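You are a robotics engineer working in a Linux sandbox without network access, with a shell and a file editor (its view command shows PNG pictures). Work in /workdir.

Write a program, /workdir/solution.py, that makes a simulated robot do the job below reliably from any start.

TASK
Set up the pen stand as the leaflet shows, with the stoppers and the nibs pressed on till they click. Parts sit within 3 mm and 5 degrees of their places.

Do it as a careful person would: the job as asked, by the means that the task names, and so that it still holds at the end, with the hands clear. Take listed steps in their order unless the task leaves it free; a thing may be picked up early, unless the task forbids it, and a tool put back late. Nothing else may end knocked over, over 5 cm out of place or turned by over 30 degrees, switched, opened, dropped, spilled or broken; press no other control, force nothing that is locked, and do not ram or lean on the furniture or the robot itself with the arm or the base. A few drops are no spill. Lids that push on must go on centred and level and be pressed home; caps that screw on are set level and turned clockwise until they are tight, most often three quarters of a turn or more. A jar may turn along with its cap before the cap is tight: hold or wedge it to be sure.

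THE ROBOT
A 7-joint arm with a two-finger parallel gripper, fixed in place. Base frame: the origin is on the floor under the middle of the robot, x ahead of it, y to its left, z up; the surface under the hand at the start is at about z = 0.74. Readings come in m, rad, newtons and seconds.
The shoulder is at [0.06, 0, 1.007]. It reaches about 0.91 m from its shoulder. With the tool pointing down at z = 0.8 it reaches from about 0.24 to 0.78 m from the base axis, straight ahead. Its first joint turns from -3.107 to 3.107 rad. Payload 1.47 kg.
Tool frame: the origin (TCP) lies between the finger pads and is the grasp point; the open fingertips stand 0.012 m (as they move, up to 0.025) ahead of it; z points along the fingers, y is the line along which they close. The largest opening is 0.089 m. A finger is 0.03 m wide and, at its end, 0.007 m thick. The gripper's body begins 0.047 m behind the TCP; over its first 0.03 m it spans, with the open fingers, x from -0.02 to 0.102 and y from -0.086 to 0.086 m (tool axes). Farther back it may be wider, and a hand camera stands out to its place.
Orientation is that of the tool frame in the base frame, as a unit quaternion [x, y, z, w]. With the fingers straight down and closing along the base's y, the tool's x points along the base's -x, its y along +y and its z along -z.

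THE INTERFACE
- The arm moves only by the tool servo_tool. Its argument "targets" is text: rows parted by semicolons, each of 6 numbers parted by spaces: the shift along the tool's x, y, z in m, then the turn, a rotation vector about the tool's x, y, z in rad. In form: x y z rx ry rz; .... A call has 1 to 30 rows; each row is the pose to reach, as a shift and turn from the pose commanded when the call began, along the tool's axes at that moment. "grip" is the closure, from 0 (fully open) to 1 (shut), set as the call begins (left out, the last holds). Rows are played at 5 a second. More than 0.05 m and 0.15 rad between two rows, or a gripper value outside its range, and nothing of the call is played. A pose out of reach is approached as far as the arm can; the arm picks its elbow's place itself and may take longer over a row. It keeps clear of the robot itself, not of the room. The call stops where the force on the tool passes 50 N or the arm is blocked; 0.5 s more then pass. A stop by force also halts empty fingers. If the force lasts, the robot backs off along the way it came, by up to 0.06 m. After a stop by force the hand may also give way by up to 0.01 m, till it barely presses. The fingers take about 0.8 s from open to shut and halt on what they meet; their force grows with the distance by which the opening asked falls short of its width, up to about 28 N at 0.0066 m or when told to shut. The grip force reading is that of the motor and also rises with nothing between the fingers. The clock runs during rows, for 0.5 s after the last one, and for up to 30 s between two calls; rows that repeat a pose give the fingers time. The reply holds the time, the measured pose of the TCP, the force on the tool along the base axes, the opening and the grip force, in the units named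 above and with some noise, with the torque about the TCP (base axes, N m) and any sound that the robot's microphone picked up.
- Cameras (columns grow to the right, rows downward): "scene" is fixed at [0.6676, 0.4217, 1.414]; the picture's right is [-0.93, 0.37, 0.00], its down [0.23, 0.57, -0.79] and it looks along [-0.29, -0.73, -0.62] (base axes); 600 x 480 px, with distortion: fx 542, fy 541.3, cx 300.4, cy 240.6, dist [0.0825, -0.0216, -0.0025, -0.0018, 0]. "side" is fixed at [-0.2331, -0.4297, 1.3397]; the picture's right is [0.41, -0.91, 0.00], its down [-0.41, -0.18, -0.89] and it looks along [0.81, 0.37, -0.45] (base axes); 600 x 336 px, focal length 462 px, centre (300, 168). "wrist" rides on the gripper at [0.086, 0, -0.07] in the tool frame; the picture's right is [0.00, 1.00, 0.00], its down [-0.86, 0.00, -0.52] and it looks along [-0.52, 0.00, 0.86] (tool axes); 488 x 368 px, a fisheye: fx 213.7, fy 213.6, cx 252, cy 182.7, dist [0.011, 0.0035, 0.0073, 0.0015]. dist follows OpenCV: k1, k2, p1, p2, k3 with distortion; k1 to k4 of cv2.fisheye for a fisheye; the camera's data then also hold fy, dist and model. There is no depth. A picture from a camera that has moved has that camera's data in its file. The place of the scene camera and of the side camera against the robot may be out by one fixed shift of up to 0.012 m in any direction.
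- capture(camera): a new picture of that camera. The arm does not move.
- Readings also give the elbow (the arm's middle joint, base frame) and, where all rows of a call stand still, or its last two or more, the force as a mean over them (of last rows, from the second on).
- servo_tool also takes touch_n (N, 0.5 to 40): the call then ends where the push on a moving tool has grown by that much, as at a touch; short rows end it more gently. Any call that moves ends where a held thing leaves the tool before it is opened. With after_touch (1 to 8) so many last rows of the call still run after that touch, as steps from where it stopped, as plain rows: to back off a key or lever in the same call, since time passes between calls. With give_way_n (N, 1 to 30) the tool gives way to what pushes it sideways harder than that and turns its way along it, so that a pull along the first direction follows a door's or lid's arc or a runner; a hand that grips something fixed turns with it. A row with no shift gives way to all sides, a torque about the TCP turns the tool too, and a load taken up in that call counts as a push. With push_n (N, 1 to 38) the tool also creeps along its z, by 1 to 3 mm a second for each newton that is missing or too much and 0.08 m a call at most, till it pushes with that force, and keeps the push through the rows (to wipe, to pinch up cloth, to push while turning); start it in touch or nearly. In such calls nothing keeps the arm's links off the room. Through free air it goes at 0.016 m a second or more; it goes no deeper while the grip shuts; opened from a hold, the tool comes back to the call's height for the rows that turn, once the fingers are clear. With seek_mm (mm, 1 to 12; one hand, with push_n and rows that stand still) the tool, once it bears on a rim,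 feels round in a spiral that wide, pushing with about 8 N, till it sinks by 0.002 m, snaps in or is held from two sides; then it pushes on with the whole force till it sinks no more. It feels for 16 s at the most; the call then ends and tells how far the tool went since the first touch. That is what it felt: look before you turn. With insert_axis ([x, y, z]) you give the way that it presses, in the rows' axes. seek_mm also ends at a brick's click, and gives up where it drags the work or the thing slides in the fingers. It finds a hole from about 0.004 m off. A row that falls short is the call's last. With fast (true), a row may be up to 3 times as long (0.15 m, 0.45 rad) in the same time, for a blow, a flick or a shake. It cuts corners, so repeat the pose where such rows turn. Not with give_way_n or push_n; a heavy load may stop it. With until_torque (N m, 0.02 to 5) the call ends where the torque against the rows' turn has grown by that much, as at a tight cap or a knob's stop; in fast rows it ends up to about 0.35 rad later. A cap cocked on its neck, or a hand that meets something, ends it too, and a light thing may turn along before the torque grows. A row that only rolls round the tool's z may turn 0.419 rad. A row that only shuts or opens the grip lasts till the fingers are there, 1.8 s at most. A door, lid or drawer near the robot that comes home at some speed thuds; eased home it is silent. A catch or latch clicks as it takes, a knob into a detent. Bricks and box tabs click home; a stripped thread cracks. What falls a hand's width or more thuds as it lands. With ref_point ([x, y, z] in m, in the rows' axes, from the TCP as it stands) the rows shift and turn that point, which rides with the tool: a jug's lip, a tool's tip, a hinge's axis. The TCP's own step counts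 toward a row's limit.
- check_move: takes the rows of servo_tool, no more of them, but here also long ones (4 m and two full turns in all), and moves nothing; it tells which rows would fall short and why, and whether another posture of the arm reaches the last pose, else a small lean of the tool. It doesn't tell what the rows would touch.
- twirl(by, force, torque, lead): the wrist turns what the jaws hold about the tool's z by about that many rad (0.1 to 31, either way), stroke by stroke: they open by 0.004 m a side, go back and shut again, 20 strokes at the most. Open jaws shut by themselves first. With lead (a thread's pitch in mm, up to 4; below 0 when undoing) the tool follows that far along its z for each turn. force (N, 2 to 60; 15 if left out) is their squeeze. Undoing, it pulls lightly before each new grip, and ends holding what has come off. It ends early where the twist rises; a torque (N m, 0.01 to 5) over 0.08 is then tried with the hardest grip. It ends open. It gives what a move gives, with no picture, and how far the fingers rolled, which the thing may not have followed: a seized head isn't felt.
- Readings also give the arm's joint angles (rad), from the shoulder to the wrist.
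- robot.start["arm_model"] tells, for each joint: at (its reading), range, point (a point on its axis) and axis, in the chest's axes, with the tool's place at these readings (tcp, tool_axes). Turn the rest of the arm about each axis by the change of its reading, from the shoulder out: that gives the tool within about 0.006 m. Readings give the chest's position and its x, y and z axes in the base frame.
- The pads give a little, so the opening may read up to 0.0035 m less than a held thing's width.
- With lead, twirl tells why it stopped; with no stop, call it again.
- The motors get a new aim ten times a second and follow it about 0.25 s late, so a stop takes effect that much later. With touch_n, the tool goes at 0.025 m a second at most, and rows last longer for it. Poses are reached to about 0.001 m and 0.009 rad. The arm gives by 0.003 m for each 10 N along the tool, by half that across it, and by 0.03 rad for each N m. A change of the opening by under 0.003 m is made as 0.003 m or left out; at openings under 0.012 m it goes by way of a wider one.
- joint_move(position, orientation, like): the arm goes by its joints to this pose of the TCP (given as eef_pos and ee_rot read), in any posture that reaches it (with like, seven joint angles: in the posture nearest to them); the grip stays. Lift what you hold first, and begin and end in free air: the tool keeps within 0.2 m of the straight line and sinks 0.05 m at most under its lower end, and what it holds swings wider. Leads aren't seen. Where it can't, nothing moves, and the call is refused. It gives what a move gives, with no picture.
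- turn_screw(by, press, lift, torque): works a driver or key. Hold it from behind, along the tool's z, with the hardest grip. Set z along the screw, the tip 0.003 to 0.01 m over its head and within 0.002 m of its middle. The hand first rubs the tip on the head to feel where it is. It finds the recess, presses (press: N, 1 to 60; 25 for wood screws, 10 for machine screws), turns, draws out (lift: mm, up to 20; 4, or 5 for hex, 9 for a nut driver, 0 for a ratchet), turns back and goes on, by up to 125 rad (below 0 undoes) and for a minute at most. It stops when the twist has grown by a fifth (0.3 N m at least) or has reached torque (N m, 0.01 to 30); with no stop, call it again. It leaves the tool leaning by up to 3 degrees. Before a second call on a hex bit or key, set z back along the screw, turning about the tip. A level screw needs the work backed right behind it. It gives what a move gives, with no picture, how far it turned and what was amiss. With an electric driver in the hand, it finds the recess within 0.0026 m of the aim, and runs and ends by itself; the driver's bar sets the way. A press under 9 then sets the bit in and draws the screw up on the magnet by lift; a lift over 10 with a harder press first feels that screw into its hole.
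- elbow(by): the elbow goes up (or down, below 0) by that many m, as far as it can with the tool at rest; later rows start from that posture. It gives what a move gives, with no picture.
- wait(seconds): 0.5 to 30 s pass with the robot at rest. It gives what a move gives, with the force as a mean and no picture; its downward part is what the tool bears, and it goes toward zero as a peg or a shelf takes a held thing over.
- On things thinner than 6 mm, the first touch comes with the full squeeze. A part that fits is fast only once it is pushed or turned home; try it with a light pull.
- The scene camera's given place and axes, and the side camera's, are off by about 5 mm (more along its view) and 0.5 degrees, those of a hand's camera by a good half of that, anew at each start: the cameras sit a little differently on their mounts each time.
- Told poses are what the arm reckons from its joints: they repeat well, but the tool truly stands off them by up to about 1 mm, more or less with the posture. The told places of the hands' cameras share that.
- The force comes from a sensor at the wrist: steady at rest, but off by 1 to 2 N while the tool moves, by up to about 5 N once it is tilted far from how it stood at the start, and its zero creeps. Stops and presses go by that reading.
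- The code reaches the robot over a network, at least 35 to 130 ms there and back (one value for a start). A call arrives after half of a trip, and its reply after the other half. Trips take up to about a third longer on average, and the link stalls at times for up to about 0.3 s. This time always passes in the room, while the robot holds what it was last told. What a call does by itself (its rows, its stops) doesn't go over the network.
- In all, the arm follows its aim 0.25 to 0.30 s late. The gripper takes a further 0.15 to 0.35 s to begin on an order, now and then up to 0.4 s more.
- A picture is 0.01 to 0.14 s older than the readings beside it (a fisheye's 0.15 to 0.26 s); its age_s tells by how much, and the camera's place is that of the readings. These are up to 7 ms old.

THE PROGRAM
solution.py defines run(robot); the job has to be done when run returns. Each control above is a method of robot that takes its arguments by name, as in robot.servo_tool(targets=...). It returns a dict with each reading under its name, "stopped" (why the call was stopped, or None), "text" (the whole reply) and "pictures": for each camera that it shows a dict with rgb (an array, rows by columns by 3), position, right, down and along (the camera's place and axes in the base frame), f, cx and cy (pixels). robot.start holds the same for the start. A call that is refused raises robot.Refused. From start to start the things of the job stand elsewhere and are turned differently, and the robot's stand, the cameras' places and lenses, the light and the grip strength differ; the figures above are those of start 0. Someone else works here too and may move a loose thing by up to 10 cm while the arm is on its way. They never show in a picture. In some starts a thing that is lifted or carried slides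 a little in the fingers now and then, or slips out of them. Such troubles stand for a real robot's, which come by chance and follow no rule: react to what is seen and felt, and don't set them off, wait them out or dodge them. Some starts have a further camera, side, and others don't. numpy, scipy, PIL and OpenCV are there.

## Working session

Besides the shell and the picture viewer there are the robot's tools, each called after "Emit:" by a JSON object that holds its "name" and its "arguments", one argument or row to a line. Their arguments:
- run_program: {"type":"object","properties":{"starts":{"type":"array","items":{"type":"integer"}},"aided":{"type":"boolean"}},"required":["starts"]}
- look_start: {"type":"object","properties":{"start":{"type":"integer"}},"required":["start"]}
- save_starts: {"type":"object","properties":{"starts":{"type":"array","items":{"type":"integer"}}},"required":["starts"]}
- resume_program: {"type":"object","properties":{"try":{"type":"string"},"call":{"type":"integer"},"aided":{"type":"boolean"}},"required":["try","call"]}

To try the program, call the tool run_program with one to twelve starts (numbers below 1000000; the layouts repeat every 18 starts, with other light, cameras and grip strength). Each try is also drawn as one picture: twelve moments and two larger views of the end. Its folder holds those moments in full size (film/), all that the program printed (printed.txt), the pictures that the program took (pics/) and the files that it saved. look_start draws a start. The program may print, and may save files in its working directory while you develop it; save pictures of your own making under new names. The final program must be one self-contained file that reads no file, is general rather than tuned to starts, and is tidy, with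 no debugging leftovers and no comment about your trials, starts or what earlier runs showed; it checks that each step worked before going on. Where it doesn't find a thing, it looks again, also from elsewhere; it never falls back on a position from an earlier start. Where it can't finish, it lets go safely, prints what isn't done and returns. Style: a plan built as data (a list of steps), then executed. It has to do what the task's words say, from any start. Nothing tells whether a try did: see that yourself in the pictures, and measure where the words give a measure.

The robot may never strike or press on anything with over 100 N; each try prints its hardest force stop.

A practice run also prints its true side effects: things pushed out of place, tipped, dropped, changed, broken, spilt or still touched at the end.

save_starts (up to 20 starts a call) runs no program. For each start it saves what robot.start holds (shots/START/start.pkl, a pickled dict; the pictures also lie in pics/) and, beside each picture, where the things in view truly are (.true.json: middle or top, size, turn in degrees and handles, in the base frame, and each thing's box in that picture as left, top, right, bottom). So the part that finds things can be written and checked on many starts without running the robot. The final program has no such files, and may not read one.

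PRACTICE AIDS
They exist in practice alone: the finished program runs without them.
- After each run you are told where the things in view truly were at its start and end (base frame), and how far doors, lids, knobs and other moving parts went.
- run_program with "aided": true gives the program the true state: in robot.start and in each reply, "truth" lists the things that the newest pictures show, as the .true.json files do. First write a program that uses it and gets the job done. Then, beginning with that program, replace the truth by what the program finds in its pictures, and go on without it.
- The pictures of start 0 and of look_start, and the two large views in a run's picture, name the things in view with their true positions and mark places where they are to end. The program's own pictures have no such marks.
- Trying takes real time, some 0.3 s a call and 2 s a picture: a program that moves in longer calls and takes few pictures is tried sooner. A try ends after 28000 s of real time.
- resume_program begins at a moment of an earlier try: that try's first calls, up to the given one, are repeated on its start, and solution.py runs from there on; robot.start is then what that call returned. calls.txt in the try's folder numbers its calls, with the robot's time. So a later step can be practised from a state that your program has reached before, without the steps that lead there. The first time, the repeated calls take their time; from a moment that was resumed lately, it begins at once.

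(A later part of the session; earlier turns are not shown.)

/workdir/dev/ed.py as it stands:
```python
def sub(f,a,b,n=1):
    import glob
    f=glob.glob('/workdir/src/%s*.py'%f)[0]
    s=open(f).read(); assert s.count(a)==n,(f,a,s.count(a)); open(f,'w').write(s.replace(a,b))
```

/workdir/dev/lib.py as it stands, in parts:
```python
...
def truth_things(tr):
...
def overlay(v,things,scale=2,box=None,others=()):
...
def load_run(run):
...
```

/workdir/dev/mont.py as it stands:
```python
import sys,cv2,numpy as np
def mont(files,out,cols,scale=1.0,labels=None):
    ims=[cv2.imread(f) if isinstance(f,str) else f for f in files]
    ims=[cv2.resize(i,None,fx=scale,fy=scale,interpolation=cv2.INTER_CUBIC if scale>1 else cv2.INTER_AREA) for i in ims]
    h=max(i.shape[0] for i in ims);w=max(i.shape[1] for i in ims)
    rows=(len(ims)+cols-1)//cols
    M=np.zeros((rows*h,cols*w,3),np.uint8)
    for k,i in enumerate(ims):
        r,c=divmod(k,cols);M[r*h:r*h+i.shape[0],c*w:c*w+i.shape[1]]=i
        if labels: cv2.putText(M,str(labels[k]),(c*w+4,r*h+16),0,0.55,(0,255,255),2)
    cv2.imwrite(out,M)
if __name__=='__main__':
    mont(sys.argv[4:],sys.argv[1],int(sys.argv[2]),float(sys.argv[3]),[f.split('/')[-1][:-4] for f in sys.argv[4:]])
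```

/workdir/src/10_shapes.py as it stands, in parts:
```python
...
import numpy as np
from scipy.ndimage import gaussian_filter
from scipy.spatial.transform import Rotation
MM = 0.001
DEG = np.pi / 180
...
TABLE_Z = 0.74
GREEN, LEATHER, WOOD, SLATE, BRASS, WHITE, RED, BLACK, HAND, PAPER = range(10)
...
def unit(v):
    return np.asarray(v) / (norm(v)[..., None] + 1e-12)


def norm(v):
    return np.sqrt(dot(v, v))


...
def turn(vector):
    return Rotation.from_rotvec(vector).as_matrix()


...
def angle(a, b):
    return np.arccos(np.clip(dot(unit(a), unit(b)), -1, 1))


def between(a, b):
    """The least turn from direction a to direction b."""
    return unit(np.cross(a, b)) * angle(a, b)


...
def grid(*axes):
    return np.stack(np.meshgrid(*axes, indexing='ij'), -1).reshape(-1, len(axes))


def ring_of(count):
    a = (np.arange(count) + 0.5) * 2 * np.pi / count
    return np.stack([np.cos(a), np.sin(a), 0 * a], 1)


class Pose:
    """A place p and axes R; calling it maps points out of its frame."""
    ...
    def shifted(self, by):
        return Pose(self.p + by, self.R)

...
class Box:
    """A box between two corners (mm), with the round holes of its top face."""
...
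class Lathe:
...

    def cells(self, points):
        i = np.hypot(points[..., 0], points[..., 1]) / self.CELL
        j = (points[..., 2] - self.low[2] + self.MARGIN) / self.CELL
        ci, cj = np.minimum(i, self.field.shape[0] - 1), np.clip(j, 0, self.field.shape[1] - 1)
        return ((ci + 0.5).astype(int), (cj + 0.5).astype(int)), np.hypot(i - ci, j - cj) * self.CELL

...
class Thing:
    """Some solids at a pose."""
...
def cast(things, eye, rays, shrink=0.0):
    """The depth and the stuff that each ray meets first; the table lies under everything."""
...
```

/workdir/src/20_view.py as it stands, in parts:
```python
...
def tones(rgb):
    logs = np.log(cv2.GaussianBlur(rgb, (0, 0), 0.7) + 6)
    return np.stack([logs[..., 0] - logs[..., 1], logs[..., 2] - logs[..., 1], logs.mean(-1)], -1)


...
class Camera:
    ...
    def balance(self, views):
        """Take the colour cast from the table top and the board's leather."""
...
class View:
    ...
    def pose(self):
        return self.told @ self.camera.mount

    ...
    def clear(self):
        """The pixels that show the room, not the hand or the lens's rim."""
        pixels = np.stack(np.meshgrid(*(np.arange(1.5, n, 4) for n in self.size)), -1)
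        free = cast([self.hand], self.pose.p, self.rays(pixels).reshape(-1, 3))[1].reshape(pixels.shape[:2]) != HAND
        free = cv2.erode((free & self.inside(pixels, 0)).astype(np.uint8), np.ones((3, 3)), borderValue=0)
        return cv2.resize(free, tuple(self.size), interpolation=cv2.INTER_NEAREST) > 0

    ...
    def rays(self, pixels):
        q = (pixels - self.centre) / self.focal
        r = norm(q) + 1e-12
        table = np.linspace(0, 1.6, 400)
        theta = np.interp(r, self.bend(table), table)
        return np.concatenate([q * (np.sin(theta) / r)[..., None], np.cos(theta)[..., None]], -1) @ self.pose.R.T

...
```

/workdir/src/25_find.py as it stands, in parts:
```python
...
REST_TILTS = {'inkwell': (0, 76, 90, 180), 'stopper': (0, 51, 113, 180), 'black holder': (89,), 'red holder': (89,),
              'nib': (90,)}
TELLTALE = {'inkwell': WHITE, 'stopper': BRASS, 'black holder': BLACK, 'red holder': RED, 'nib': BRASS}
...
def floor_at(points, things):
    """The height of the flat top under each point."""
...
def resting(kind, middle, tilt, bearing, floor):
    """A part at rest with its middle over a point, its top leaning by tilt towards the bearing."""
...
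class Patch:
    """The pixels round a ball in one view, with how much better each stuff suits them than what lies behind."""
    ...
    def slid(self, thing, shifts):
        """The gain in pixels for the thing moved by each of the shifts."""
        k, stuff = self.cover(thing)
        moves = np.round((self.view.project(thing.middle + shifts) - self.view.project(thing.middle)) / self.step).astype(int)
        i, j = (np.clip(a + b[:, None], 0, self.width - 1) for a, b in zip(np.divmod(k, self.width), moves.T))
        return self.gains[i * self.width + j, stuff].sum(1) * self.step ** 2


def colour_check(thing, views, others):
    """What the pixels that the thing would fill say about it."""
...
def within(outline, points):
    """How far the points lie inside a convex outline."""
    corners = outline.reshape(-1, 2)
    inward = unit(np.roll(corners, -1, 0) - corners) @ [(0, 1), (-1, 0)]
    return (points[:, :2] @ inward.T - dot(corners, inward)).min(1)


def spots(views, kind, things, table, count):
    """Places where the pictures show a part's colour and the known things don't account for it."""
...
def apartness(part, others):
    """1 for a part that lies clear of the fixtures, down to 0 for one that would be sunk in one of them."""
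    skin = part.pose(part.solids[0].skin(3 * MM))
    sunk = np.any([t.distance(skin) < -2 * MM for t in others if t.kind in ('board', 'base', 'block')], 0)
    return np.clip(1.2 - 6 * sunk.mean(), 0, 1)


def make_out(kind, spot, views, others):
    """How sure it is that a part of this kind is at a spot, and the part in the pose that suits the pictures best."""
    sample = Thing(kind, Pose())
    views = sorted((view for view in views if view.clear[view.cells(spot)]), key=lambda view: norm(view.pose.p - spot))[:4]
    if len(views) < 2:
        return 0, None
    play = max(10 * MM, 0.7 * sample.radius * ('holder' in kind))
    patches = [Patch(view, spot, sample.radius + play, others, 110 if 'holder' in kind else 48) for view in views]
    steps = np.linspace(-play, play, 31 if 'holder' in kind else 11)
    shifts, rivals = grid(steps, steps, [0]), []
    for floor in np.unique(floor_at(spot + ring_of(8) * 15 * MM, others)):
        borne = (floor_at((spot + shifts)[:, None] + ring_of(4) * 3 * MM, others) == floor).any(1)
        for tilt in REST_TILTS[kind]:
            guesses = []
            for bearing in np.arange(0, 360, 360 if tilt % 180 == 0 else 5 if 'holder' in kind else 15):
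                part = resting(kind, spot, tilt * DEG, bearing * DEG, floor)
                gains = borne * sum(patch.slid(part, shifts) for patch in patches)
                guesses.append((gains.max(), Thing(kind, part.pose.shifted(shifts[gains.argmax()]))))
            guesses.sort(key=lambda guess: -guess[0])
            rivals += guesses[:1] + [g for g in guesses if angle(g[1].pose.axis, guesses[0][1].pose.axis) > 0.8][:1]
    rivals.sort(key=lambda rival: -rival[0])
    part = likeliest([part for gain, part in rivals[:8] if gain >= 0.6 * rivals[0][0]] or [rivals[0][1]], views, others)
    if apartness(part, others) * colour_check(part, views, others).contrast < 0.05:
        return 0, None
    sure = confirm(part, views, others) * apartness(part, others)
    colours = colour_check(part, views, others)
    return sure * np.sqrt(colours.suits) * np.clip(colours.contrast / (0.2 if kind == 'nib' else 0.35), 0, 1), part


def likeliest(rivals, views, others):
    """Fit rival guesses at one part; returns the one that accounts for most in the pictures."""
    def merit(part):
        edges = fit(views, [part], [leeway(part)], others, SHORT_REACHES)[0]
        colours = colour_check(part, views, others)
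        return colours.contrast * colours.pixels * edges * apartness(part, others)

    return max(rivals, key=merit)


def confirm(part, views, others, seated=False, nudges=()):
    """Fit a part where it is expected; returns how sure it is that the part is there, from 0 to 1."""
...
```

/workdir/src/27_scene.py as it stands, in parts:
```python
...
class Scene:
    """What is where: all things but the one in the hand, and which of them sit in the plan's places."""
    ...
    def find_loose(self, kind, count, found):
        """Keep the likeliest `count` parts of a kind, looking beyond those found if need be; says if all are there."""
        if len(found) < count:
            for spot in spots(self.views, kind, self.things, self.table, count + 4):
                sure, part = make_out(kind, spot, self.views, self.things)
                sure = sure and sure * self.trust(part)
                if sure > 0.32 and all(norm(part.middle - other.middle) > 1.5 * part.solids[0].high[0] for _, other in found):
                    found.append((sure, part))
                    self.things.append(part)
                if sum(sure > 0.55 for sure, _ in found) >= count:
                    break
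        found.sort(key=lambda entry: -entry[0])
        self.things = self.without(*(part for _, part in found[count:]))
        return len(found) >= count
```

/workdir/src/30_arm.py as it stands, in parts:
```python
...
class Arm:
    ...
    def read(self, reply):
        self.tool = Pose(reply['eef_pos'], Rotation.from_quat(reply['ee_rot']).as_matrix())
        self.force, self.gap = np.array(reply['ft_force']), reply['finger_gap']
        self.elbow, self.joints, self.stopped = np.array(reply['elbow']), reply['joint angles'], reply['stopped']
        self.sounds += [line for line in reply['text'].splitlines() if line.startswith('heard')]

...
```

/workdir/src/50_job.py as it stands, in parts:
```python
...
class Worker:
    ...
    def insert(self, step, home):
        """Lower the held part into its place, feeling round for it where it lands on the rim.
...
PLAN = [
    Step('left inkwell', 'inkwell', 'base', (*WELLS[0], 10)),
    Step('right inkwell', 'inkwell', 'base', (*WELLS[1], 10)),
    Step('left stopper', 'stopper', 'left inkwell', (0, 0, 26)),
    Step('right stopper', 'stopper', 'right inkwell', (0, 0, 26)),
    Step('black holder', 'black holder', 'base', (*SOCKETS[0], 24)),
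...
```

```bash
cd /workdir; cp -r src /tmp/src_before_rods; python3 - <<'E'
import sys; sys.path.insert(0,'dev')
from ed import sub
s=open('src/25_find.py').read()
a=s.index('def make_out('); b=s.index('def likeliest(')
s=s[:a]+'''def nearest_views(views, point):
    return sorted((view for view in views if view.clear[view.cells(point)]), key=lambda view: norm(view.pose.p - point))[:4]


def part_guesses(views, kind, things, table, count):
    """For each spot, the poses at rest that suit the pictures best; the things may grow in number between the spots."""
    shifts = grid(*[np.linspace(-10, 10, 11) * MM] * 2, [0])
    for spot in spots(views, kind, things, table, count):
        patches = [Patch(view, spot, Thing(kind, Pose()).radius + 10 * MM, things, 48) for view in nearest_views(views, spot)]
        rivals = []
        for floor in np.unique(floor_at(spot + ring_of(8) * 15 * MM, things)):
            borne = (floor_at((spot + shifts)[:, None] + ring_of(4) * 3 * MM, things) == floor).any(1)
            for tilt in REST_TILTS[kind]:
                guesses = []
                for bearing in np.arange(0, 360, 15 if tilt % 180 else 360):
                    part = resting(kind, spot, tilt * DEG, bearing * DEG, floor)
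                    gains = borne * sum(patch.slid(part, shifts) for patch in patches)
                    guesses.append((gains.max(), Thing(kind, part.pose.shifted(shifts[gains.argmax()]))))
                guesses.sort(key=lambda guess: -guess[0])
                rivals += guesses[:1] + [g for g in guesses if angle(g[1].pose.axis, guesses[0][1].pose.axis) > 0.8][:1]
        rivals.sort(key=lambda rival: -rival[0])
        yield [part for gain, part in rivals[:8] if gain >= 0.6 * rivals[0][0]] or [rivals[0][1]]


def rod_guesses(views, kind, things, table, count):
    """Poses for a pen holder that lies or leans anywhere: lines through the places where the pictures agree on its colours."""
    cell, board = 4 * MM, next(t for t in things if t.kind == 'board')
    axes = [*(c + np.arange(-0.36, 0.36, cell) for c in board.pose.p[:2]), TABLE_Z + np.arange(4 * MM, 0.09, cell)]
    points, shape = grid(*axes).astype(np.float32), tuple(map(len, axes))
    votes, seen = np.zeros((2, len(points))), np.zeros(len(points))
    for view in views:
        depth, gains = view.surprises(things)
        cells = view.cells(points)
        shown = view.clear[cells] & (depth[cells] > norm(points - view.pose.p))
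        votes += [gains[..., stuff][cells] * shown for stuff in (TELLTALE[kind], BRASS)]
        seen += shown
    shaft, ferrule = (votes * (within(table, points) > 0) / (seen + 1.5)).reshape(2, *shape)
    thin = (gaussian_filter(shaft, 0.7) - gaussian_filter(shaft.clip(0), (3, 3, 0))).ravel()
    order, seeds = np.argsort(-thin)[:3000], []
    while len(order) and len(seeds) < 250:
        seeds.append(points[order[0]])
        order = order[norm(points[order] - seeds[-1]) > 5 * MM]
    a, b = np.array(seeds)[grid(*[range(len(seeds))] * 2).T]
    apt = np.abs(norm(b - a) - 0.06) < 0.035
    a, ways = a[apt], unit((b - a)[apt])
    steps = np.arange(-19, 34) * cell
    where = np.moveaxis((a[:, None] + steps[:, None] * ways[:, None] - points[0]) / cell, -1, 0)
    runs = [map_coordinates(level, where, order=1).cumsum(1) for level in (shaft, ferrule)]
    merits = (runs[0][:, 26:-7] - runs[0][:, :-33]) + 2 * (runs[1][:, 31:-2] - runs[1][:, 26:-7])
    feet, merits = a + (steps[merits.argmax(1), None] + cell / 2) * ways, merits.max(1)
    for _ in range(count):
        if len(merits) and merits.max() > 1:
            k = merits.argmax()
            yield [Thing(kind, Pose(feet[k], turn(between(Z, ways[k]))))]
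            merits[(norm(feet - feet[k]) < 25 * MM) & (ways @ ways[k] > 0.95)] = 0


def make_out(rivals, views, others):
    """How sure it is that one of these guesses at a part is right, and that part, fitted to the pictures."""
    views = nearest_views(views, rivals[0].middle)
    if len(views) < 2:
        return 0, None
    part = likeliest(rivals, views, others)
    if apartness(part, others) * colour_check(part, views, others).contrast < 0.05:
        return 0, None
    sure = confirm(part, views, others) * apartness(part, others)
    colours = colour_check(part, views, others)
    return sure * np.sqrt(colours.suits) * np.clip(colours.contrast / (0.2 if part.kind == 'nib' else 0.35), 0, 1), part


'''+s[b:]
open('src/25_find.py','w').write(s)
sub('10','from scipy.ndimage import gaussian_filter','from scipy.ndimage import gaussian_filter, map_coordinates')
sub('27','''            for spot in spots(self.views, kind, self.things, self.table, count + 4):
                sure, part = make_out(kind, spot, self.views, self.things)''','''            guesses = rod_guesses if 'holder' in kind else part_guesses
            for rivals in guesses(self.views, kind, self.things, self.table, count + 4):
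                sure, part = make_out(rivals, self.views, self.things)''')
sub('20','''    def cells(self, points):
        """The rows''','''    def surprises(self, things):
        """For each pixel: the depth of what is known, and how much better each stuff suits the pixel than that does."""
        pixels = np.stack(np.meshgrid(*(np.arange(0.5, n, 2) for n in self.size)), -1)
        depth, behind = (cv2.resize(image.reshape(pixels.shape[:2]).astype(np.float32), tuple(self.size),
                                    interpolation=cv2.INTER_NEAREST)
                         for image in cast(things, self.pose.p, self.rays(pixels).reshape(-1, 3)))
        known = np.take_along_axis(self.matches, behind.astype(int)[..., None], -1)
        return depth, self.matches - np.where(behind[..., None] == PAPER, 0.85, known)

    def cells(self, points):
        """The rows''')
E
cat > dev/r1.py <<'E'
# rod search on surveys after an injected holder drop
from lib import *
import lib,itertools,time,re
def surveys(run,kind):
    V=load_run(run); tr=open(f'runs/{run}/trace.txt').read()
    m=re.search(r'INJECTED DROP (\w* ?%s).*\n\s*#(\d+)'%kind,tr)
    if not m: return []
    G=[[c['n'] for c in g] for tag,g in itertools.groupby(V.log,key=lambda c:c['tag']) if tag=='survey']
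    G=[g for g in G if g[0]>int(m[2])]
    return [(run,m[1],g[k:k+9]) for g in G for k in range(0,len(g)-4,9)]
def job(a):
    run,kind,g=a; V=load_run(run); V.cam.balance([V[g[0]]]); views=[V[k] for k in g[:N]]
    T=[t for v in views for t in truth_things(v.truth) if t.kind==kind]
    if not T: return f'{run} #{g[0]} unseen'
    t=T[0].truth; c=np.array(t['centre'])
    if t['tilt']<10: return None
    out=f"{run} #{g[0]} {kind} {c} t{t['tilt']}: "; log=[]
    _m=lib.make_out
    def m(rivals,*a):
        c0=rivals[0].middle; t0=rivals[0].pose.tilt/DEG; s=_m(rivals,*a)
        if rivals[0].kind==kind:
            p=s[1] or rivals[0]; log.append('\n   %s t%.0f -> %s t%.1f sure %.2f %s'%(((c0-c)*1e3).round(0),t0,((p.middle-c)*1e3).round(1),p.pose.tilt/DEG,s[0],np.round(colour_check(p,nearest_views(views,p.middle),[u for u in a[1] if u is not p]),2)))
        return s
    lib.make_out=m; t0=time.time(); S=Scene(PLAN,views); lib.make_out=_m
    return out+'%.0fs'%(time.time()-t0)+''.join(log)
N=int(sys.argv[2]); 
if __name__=='__main__':
    from multiprocessing import Pool
    jobs=[j for r in sorted(glob.glob(f'runs/{sys.argv[1]}*/shots.pkl')) for j in surveys(r.split('/')[1],'holder')[:int(sys.argv[3])]]
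    for l in Pool(2).imap(job,jobs):
        if l: print(l,flush=True)
E
export OMP_NUM_THREADS=1 OPENBLAS_NUM_THREADS=1; python3 dev/r1.py 021 5 2
```

```text
021_start102 #193 red holder [0.621 0.142 0.78 ] t89: 8s
   [-2.  1. -0.] t90 -> [-1.   0.6  2.7] t87.4 sure 0.69 [   0.86    0.61    0.99 2799.  ]
021_start102 #213 red holder [0.621 0.142 0.78 ] t89: 9s
   [-1. -0. -0.] t90 -> [-0.9  0.2  2.7] t87.5 sure 0.66 [   0.84    0.6     1.   2936.  ]
021_start90 #166 red holder [ 0.511 -0.137  0.773] t73: 9s
   [ 1. -0.  0.] t72 -> [-0.1  0.1  1.4] t72.5 sure 0.68 [   0.98    0.94    1.   2698.  ]
021_start90 #190 red holder [ 0.511 -0.137  0.773] t73: 9s
   [-0. -0.  2.] t73 -> [0.4 0.1 1.5] t71.9 sure 0.75 [   0.98    0.92    1.   2461.  ]
021_start93 #130 black holder [0.53  0.233 0.78 ] t89: 13s
   [-221. -200.   35.] t95 -> [-223.5 -200.4   35. ] t94.8 sure 0.06 [   0.46    0.37    0.44 1536.  ]
   [-221. -168.   33.] t98 -> [-223.4 -167.8   35.3] t96.3 sure 0.07 [   0.47    0.35    0.42 1519.  ]
   [-221.  -63.   37.] t86 -> [-222.6  -62.3   37.8] t85.5 sure 0.07 [   0.38    0.34    0.48 1106.  ]
   [-221. -148.   38.] t99 -> [-223.6 -150.4   35.3] t101.3 sure 0.05 [   0.46    0.34    0.37 1688.  ]
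   [-221.  -35.   32.] t90 -> [-223.3  -38.2   33.8] t88.8 sure 0.04 [  0.34   0.31   0.57 934.  ]
021_start93 #147 black holder [0.53  0.233 0.78 ] t89: 9s
   [ 272. -234.   15.] t63 -> [ 268.8 -234.3   20.9] t64.2 sure 0.55 [ 0.96  0.84  0.91 39.  ]
   [ 267. -248.   23.] t65 -> [ 267.1 -247.6   23.2] t65.1 sure 0.00 [ 0.8   0.38  0.97 29.  ]
   [ 275. -226.   15.] t58 -> [ 276.8 -234.7   13.9] t59.4 sure 0.06 [  0.61   0.17   0.53 106.  ]
   [ 256. -218.   11.] t52 -> [ 252.6 -220.4   13.9] t48.6 sure 0.26 [  0.87   0.34   0.72 122.  ]
   [ 274. -235.   19.] t118 -> [ 273.5 -234.9   18.7] t117.9 sure 0.00 [ 0.77 -0.    0.03 15.  ]
021_start95 #161 red holder [0.819 0.194 0.746] t89: 12s
   [-1.  1. -2.] t90 -> [-0.1  0.2  0.3] t88.6 sure 0.28 [   0.65    0.17    1.   1323.  ]
   [-8.  0.  9.] t101 -> [-4.7 -1.2  8.6] t101.3 sure 0.05 [   0.57    0.04    0.96 1381.  ]
   [-4. -0.  2.] t75 -> [ 1.4  0.4 -1.3] t77.9 sure 0.26 [   0.67    0.19    0.99 1040.  ]
   [-8. 28.  2.] t101 -> [-5.2 26.6  0.7] t101.8 sure 0.00 [   0.37   -0.07    0.97 1387.  ]
   [  2. -23.  -1.] t93 -> [  3.5 -24.7  -1.3] t93.4 sure 0.07 [   0.54    0.06    0.96 1139.  ]
021_start95 #187 red holder [0.819 0.194 0.746] t89: 11s
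   [-1.  1. -2.] t90 -> [-0.3  0.2  1. ] t88.4 sure 0.16 [   0.66    0.1     1.   1705.  ]
   [-8.  1.  9.] t103 -> [-4.3 -1.3  8.6] t102.5 sure 0.00 [   0.6     0.      0.97 1690.  ]
   [  1. -24.  -1.] t93 -> [  3.6 -24.2  -2. ] t94.0 sure 0.00 [   0.49   -0.07    0.95 1494.  ]
   [-4. -0.  2.] t74 -> [-0.4  1.   1.1] t75.1 sure 0.10 [   0.64    0.07    0.98 1348.  ]
   [-8. 31. -1.] t106 -> [-6.7 30.9 -1.7] t106.9 sure 0.00 [   0.46   -0.03    0.95 1183.  ]
021_start99 #166 red holder [ 0.636 -0.064  0.767] t112: 15s
   [-2.  3.  3.] t112 -> [-0.   0.6  0.6] t113.0 sure 0.46 [   0.6     0.51    1.   1065.  ]
   [ 1. 12.  6.] t63 -> [ 1.6 10.9  6. ] t62.5 sure 0.00 [  0.35  -0.23   0.96 795.  ]
   [-3. -3. -0.] t127 -> [-3.2 -4.1  0.3] t126.4 sure 0.00 [  0.33  -0.31   0.87 625.  ]
   [ -5. -13.  -4.] t57 -> [ -3.8 -13.3  -6.6] t59.8 sure 0.00 [  0.33  -0.18   0.96 625.  ]
   [ -9. -25. -11.] t122 -> [ -7.8 -25.3 -11.2] t121.7 sure 0.00 [  0.48  -0.14   0.93 539.  ]
021_start99 #190 red holder [ 0.636 -0.064  0.767] t112: 13s
   [-3. -1. -0.] t113 -> [-0.9  0.1  0.3] t112.8 sure 0.45 [   0.6    0.5    1.  1390. ]
   [ 1. 12.  5.] t66 -> [ 1.5 12.1  6.2] t64.5 sure 0.00 [   0.35   -0.24    0.95 1131.  ]
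   [-3. -2.  1.] t129 -> [-3.1 -1.9  1.8] t127.8 sure 0.00 [  0.33  -0.29   0.89 806.  ]
   [  2.  -6. -11.] t103 -> [ 5.7  0.1 -9.7] t102.5 sure 0.00 [  0.11  -0.58   0.66 458.  ]
   [ -6. -12.  -5.] t58 -> [ -5.6 -12.8  -4.9] t59.1 sure 0.00 [  0.32  -0.25   0.96 817.  ]
```

```bash
cd /workdir; cat > dev/r2.py <<'E'
from lib import *
ims=[]
for a in sys.argv[1:]:
    run,n0,P=a.split(':'); V=load_run(run); g=[c['n'] for c in V.log if c['n']>=int(n0)][1:5]; P=np.array(eval(P))
    ims.append(np.hstack([cv2.resize(overlay(V[k],[],2,(P,90)),(360,360)) for k in g]))
cv2.imwrite('/tmp/a.png',np.vstack(ims))
E
python3 dev/r2.py 021_start93:130:0.53,0.233,0.78 021_start102:193:0.621,0.142,0.78 021_start95:161:0.819,0.194,0.746
```

```text
(no output)
```

View /tmp/a.png

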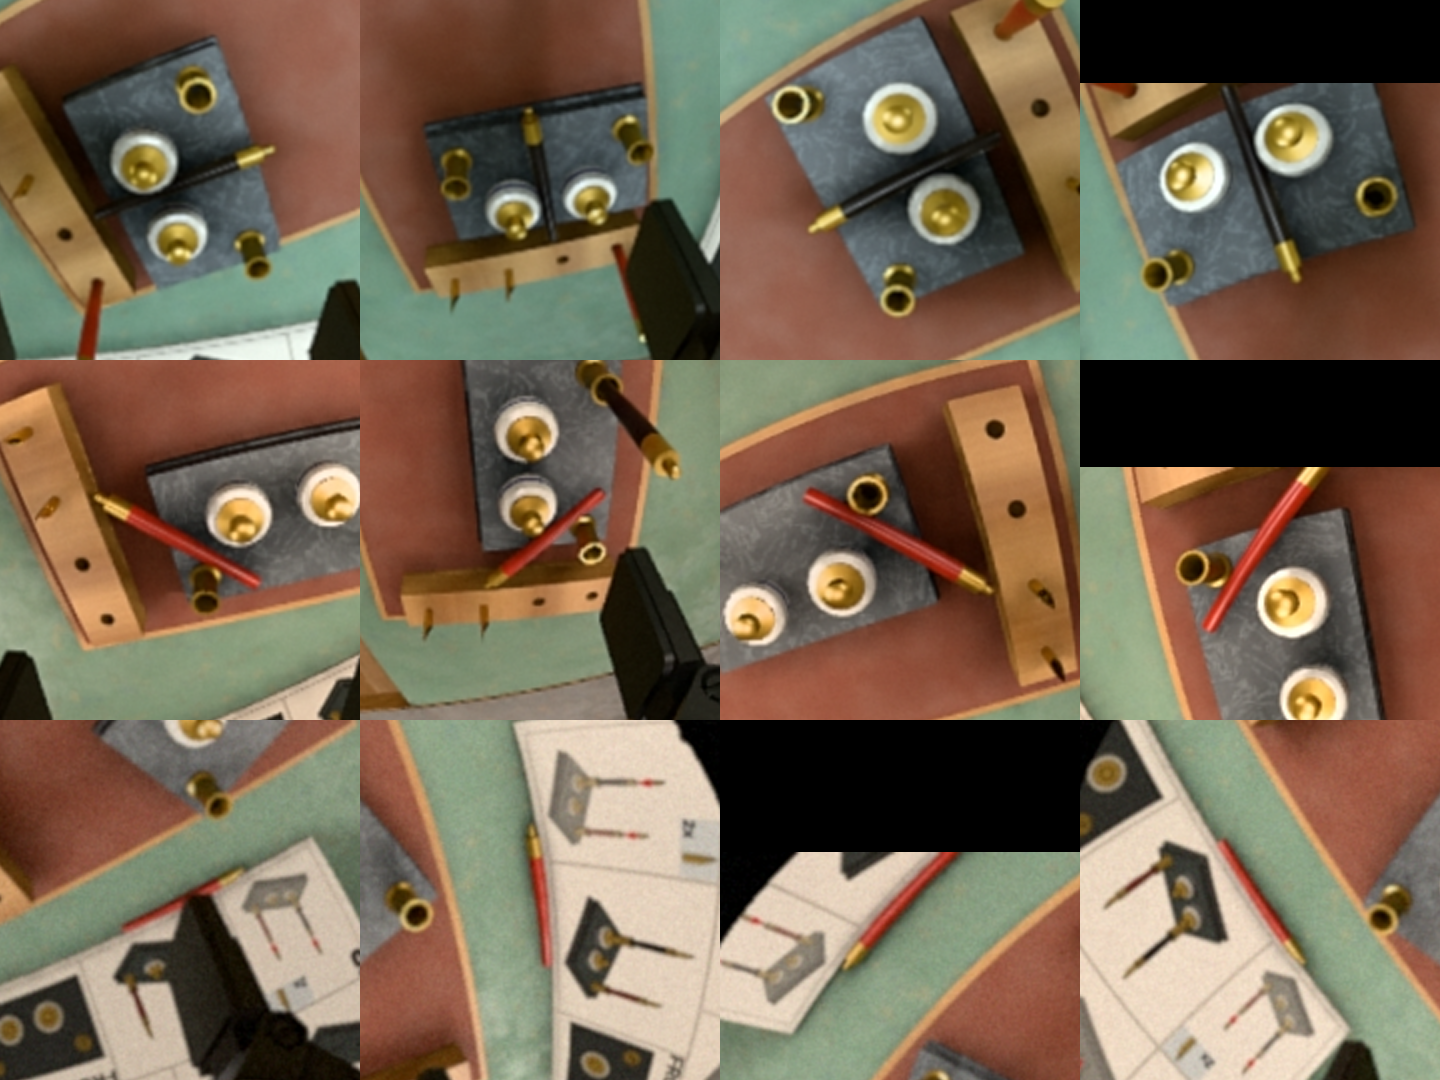

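```bash
cd /workdir; cat > dev/r3.py <<'E'
from lib import *
rows=[]
for r in sorted(glob.glob('runs/0[12][0189]_*/shots.pkl')):
    run=r.split('/')[1]; V=load_run(run); g=[c['n'] for c in V.log]
    if len(g)<30 or not V.log[0]['truth']: continue
    V.cam.balance([V[g[0]]]); top=[];blk=[]
    for n in g[1:5]+g[8:40:4]:
        v=V[n]; T=[t for t in truth_things(v.truth) if t.truth['tilt']<3]
        tone=tones(v.rgb)-V.cam.tint
        for t in T:
            if t.kind=='base': P=t.pose(grid(np.linspace(-.05,.05,14),np.linspace(.012,.045,6),[.024])); out=top
            elif t.kind=='black holder': P=t.pose(np.linspace(.045,.095,20)[:,None]*Z); out=blk
            else: continue
            d,s=cast(T+[v.hand],v.pose.p,unit(P-v.pose.p)); k=(d>norm(P-v.pose.p)-.007)&v.clear[v.cells(P)]&(s==(SLATE if out is top else BLACK))
            out.append(tone[v.cells(P[k])])
    top,blk=np.vstack(top),np.vstack(blk)
    print(run,'slate',np.median(top,0).round(2),np.percentile(top[:,2],[3,10,90]).round(1),' black',np.median(blk,0).round(2),np.percentile(blk[:,2],[10,75,90]).round(1))
E
python3 dev/r3.py
```

```text
018_start23 slate [-0.04  0.02  4.75] [3.9 4.2 5. ]  black [ 0.49 -0.42  2.76] [2.7 2.8 2.8]
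018_start26 slate [-0.02 -0.01  4.5 ] [3.8 4.  4.8]  black [ 0.25 -0.1   2.71] [2.3 2.8 3. ]
018_start45 slate [-0.02  0.01  4.48] [3.6 3.9 4.8]  black [ 0.44 -0.62  2.68] [2.5 2.8 2.9]
018_start47 slate [-0.04  0.01  4.47] [4.  4.1 4.7]  black [ 0.28 -0.51  2.65] [2.3 2.9 3. ]
018_start51 slate [-0.03 -0.    4.51] [3.9 4.1 4.7]  black [ 0.33 -0.33  2.51] [2.4 2.6 2.8]
019_start55 slate [-0.03  0.    4.39] [3.6 3.9 4.7]  black [ 0.44 -0.4   2.38] [2.2 2.5 2.6]
019_start56 slate [-0.01 -0.02  4.69] [4.2 4.4 4.9]  black [ 0.33 -0.33  2.71] [2.6 2.8 2.8]
019_start58 slate [-0.01 -0.    4.58] [3.8 4.2 4.9]  black [ 0.36 -0.53  2.63] [2.3 2.7 2.8]
019_start60 slate [ 0.01 -0.03  4.22] [3.4 3.7 4.7]  black [ 0.49 -0.63  2.68] [2.5 2.8 2.9]
019_start61 slate [ 0.01 -0.03  4.7 ] [3.8 4.2 5. ]  black [ 0.33 -0.72  2.75] [2.5 2.9 2.9]
019_start65 slate [-0.01 -0.01  4.67] [4.1 4.3 4.9]  black [ 0.37 -0.64  2.6 ] [2.4 2.7 3. ]
019_start70 slate [-0.06  0.    4.42] [3.6 3.9 4.6]  black [ 0.39 -0.63  2.64] [2.4 2.7 2.8]
019_start71 slate [-0.02 -0.01  4.6 ] [4.  4.2 4.8]  black [ 0.42 -0.33  2.6 ] [2.4 2.7 2.9]
020_start73 slate [-0.07  0.01  4.44] [3.7 4.  4.7]  black [ 0.33 -0.35  2.34] [2.2 2.4 2.4]
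020_start74 slate [-0.01 -0.01  4.68] [4.3 4.5 4.8]  black [ 0.43 -0.59  2.72] [2.6 2.8 2.9]
020_start78 slate [-0.05  0.02  4.54] [3.7 4.  4.8]  black [ 0.48 -0.2   2.71] [2.5 2.9 3.2]
020_start79 slate [-0.01 -0.02  4.7 ] [4.3 4.4 4.9]  black [ 0.23 -0.29  2.87] [2.7 3.  3.1]
020_start80 slate [-0.03  0.    4.48] [3.9 4.1 4.8]  black [ 0.23 -0.12  2.6 ] [2.3 2.7 2.9]
020_start81 slate [-0.03 -0.01  4.58] [4.  4.2 4.8]  black [ 0.43 -0.14  2.59] [2.5 2.7 2.7]
020_start84 slate [-0.05  0.    4.62] [4.  4.3 4.8]  black [ 0.35 -0.45  2.46] [2.3 2.7 2.8]
020_start85 slate [-0.02 -0.01  4.43] [3.6 4.  4.7]  black [ 0.36 -0.53  2.54] [2.5 2.6 2.7]
020_start86 slate [-0.03  0.    4.55] [3.9 4.2 4.8]  black [ 0.43 -0.56  2.72] [2.6 2.8 2.8]
020_start87 slate [-0.01 -0.    4.55] [3.9 4.1 4.8]  black [ 0.43 -0.26  2.59] [2.4 2.7 2.8]
021_start102 slate [-0.01 -0.01  4.58] [3.9 4.1 4.7]  black [ 0.38 -0.57  2.72] [2.5 2.8 2.9]
021_start90 slate [-0.02 -0.    4.65] [3.3 3.7 4.8]  black [ 0.59 -0.37  2.64] [2.5 2.7 2.8]
021_start91 slate [-0.07  0.    4.52] [3.8 4.1 4.7]  black [ 0.1  -0.18  2.41] [2.2 2.6 2.7]
021_start93 slate [-0.01  0.01  4.57] [3.9 4.1 4.8]  black [ 0.32 -0.7   2.55] [2.4 2.6 2.8]
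021_start95 slate [-0.01 -0.    4.7 ] [4.3 4.4 4.9]  black [ 0.49 -0.67  2.85] [2.7 3.  3.3]
021_start99 slate [-0.02 -0.    4.55] [3.8 4.1 4.9]  black [ 0.39 -0.85  2.66] [2.5 2.7 2.8]
```

```bash
cd /workdir; python3 - <<'E'
import sys; sys.path.insert(0,'dev')
from ed import sub
sub('10','GREEN, LEATHER, WOOD, SLATE, BRASS, WHITE, RED, BLACK, HAND, PAPER = range(10)','GREEN, LEATHER, WOOD, SLATE, GREY, BRASS, WHITE, RED, BLACK, HAND, PAPER = range(11)')
sub('10','''        return np.where(enter < leave, enter, np.inf), np.full(len(rays), self.stuff)''','''        unlit = (self.stuff == SLATE) & (origin[2] + enter * rays[:, 2] < self.high[2] - shrink - 1e-5)
        return np.where(enter < leave, enter, np.inf), np.where(unlit, GREY, self.stuff)''')
sub('10',"Box((-85, -55, 0), (85, 55, 6), SLATE, sharp='')","Box((-85, -55, 0), (85, 55, 6), GREY, sharp='')")
sub('10',"(9.6, 32.8, SLATE, 1)","(9.6, 32.8, GREY, 1)")
sub('10',"(9.6, 5, SLATE, 0), (0, 5, SLATE, 0)","(9.6, 5, GREY, 0), (0, 5, GREY, 0)")
sub('20',"    SLATE: [(0.03, -0.08, 3.4, 0.18, 0.15, 0.50), (-0.03, 0.00, 4.6, 0.04, 0.05, 0.28)],","    SLATE: [(0.00, -0.03, 4.0, 0.08, 0.09, 0.28), (-0.03, 0.00, 4.6, 0.04, 0.05, 0.28)],\n    GREY: [(0.03, -0.08, 3.4, 0.18, 0.15, 0.50), (-0.03, 0.00, 4.6, 0.04, 0.05, 0.28)],")
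sub('20',"BLACK: [(0.50, -0.75, 2.8, 0.16, 0.28, 0.22),","BLACK: [(0.42, -0.58, 2.65, 0.16, 0.28, 0.22),")
sub('25',"seen += shown\n","seen += shown\n") if 0 else None
sub('25',"shaft, ferrule = (votes * (within(table, points) > 0) / (seen + 1.5)).reshape(2, *shape)","shaft, ferrule = (votes * (within(table, points) > 0) * (seen > 2) / (seen + 1.5)).reshape(2, *shape)")
E
export OMP_NUM_THREADS=1 OPENBLAS_NUM_THREADS=1; python3 dev/r1.py 021_start93 5 4;  python3 dev/r1.py 021_start93 9 4; python3 dev/r1.py 021_start91 5 4
```

```text
021_start93 #130 black holder [0.53  0.233 0.78 ] t89: 16s
   [-221. -211.   34.] t102 -> [-223.8 -209.8   33.3] t102.8 sure 0.05 [   0.44    0.37    0.44 1389.  ]
   [-221. -200.   36.] t84 -> [-223.6 -204.4   34.3] t84.8 sure 0.06 [   0.43    0.36    0.44 1606.  ]
   [-221. -183.   36.] t107 -> [-223.9 -184.2   33.1] t109.2 sure 0.05 [   0.48    0.37    0.43 1272.  ]
   [-221.   29.   28.] t94 -> [-225.2   27.1   24. ] t97.1 sure 0.01 [   0.26    0.25    0.27 2120.  ]
   [-221. -179.   37.] t84 -> [-224.  -182.3   32.8] t88.8 sure 0.07 [   0.45    0.35    0.45 1543.  ]
021_start93 #147 black holder [0.53  0.233 0.78 ] t89: 10s
   [-2.  0. -0.] t90 -> [ 0.3 -0.2  0.1] t88.3 sure 0.58 [   0.81    0.36    0.95 2827.  ]
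021_start93 #172 black holder [0.53  0.233 0.78 ] t89: 10s
   [ 2.  1. -0.] t90 -> [ 0.1 -0.  -0.6] t86.7 sure 0.66 [   0.87    0.47    0.95 2618.  ]
021_start93 #199 black holder [0.53  0.233 0.78 ] t89: 16s
   [-221.  -32.   37.] t104 -> [-223.5  -34.2   34.8] t105.3 sure 0.06 [   0.5     0.44    0.46 2695.  ]
   [-221. -204.   41.] t93 -> [-223.1 -197.2   44.1] t87.7 sure 0.08 [   0.44    0.37    0.55 1901.  ]
   [-221.   -4.   35.] t101 -> [-223.5   -4.5   36. ] t100.3 sure 0.04 [   0.38    0.33    0.38 2644.  ]
   [-221.  -35.   43.] t86 -> [-221.7  -34.2   46.7] t87.7 sure 0.08 [   0.49    0.44    0.46 2891.  ]
   [-221. -176.   43.] t98 -> [-222.6 -175.2   46.1] t95.5 sure 0.06 [   0.43    0.34    0.51 1811.  ]
021_start93 #130 black holder [0.53  0.233 0.78 ] t89: 15s
   [-221. -211.   34.] t102 -> [-223.8 -209.8   33.3] t102.8 sure 0.05 [   0.44    0.37    0.44 1389.  ]
   [-221. -200.   36.] t84 -> [-223.6 -204.4   34.3] t84.8 sure 0.06 [   0.43    0.36    0.44 1606.  ]
   [-221. -183.   36.] t107 -> [-223.9 -184.2   33.1] t109.2 sure 0.05 [   0.48    0.37    0.43 1272.  ]
   [-221.   29.   28.] t94 -> [-225.2   27.1   24. ] t97.1 sure 0.01 [   0.26    0.25    0.27 2120.  ]
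   [-221. -179.   37.] t84 -> [-224.  -182.3   32.8] t88.8 sure 0.07 [   0.45    0.35    0.45 1543.  ]
021_start93 #147 black holder [0.53  0.233 0.78 ] t89: 22s
   [-221. -191.   35.] t99 -> [-223.7 -188.7   36.1] t94.5 sure 0.03 [   0.48    0.4     0.24 2411.  ]
   [-221. -156.   48.] t90 -> [-221.1 -160.9   51.5] t83.4 sure 0.05 [   0.51    0.42    0.4  2899.  ]
   [-221. -123.   48.] t90 -> [-220.1 -120.6   56.4] t88.7 sure 0.07 [   0.46    0.38    0.54 2787.  ]
   [-221. -218.   34.] t103 -> [-223.9 -219.5   33.9] t103.1 sure 0.02 [   0.44    0.38    0.25 2094.  ]
   [-221. -147.   37.] t94 -> [-224.4 -145.2   31.5] t97.3 sure 0.04 [   0.49    0.41    0.36 2604.  ]
021_start93 #172 black holder [0.53  0.233 0.78 ] t89: 22s
   [-221. -200.   35.] t101 -> [-224.2 -205.5   32.7] t106.6 sure 0.07 [   0.64    0.53    0.43 1681.  ]
   [-221. -139.   36.] t90 -> [-224.3 -136.3   31.7] t92.5 sure 0.05 [   0.62    0.49    0.35 1872.  ]
   [-221. -104.   40.] t98 -> [-222.3 -104.4   42.6] t96.2 sure 0.07 [   0.55    0.46    0.5  2044.  ]
   [-221. -172.   36.] t90 -> [-223.9 -172.    34.4] t91.2 sure 0.05 [   0.68    0.54    0.34 1910.  ]
   [-221. -138.   28.] t108 -> [-226.4 -135.5   20.1] t118.1 sure 0.07 [   0.56    0.46    0.48 1933.  ]
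021_start93 #199 black holder [0.53  0.233 0.78 ] t89: 21s
   [-221. -156.   40.] t90 -> [-223.4 -155.9   37.6] t90.0 sure 0.07 [   0.52    0.43    0.55 2822.  ]
   [-221. -127.   38.] t95 -> [-223.3 -128.    37.8] t90.2 sure 0.06 [   0.5     0.42    0.48 2950.  ]
   [-221. -184.   42.] t95 -> [-222.2 -180.2   45.6] t96.8 sure 0.05 [   0.47    0.4     0.46 2672.  ]
   [-221. -124.   37.] t96 -> [-223.3 -127.    37.7] t90.8 sure 0.07 [   0.47    0.39    0.5  2928.  ]
   [-221.  -95.   40.] t90 -> [-223.   -94.5   38. ] t89.8 sure 0.05 [   0.47    0.41    0.43 3066.  ]
```

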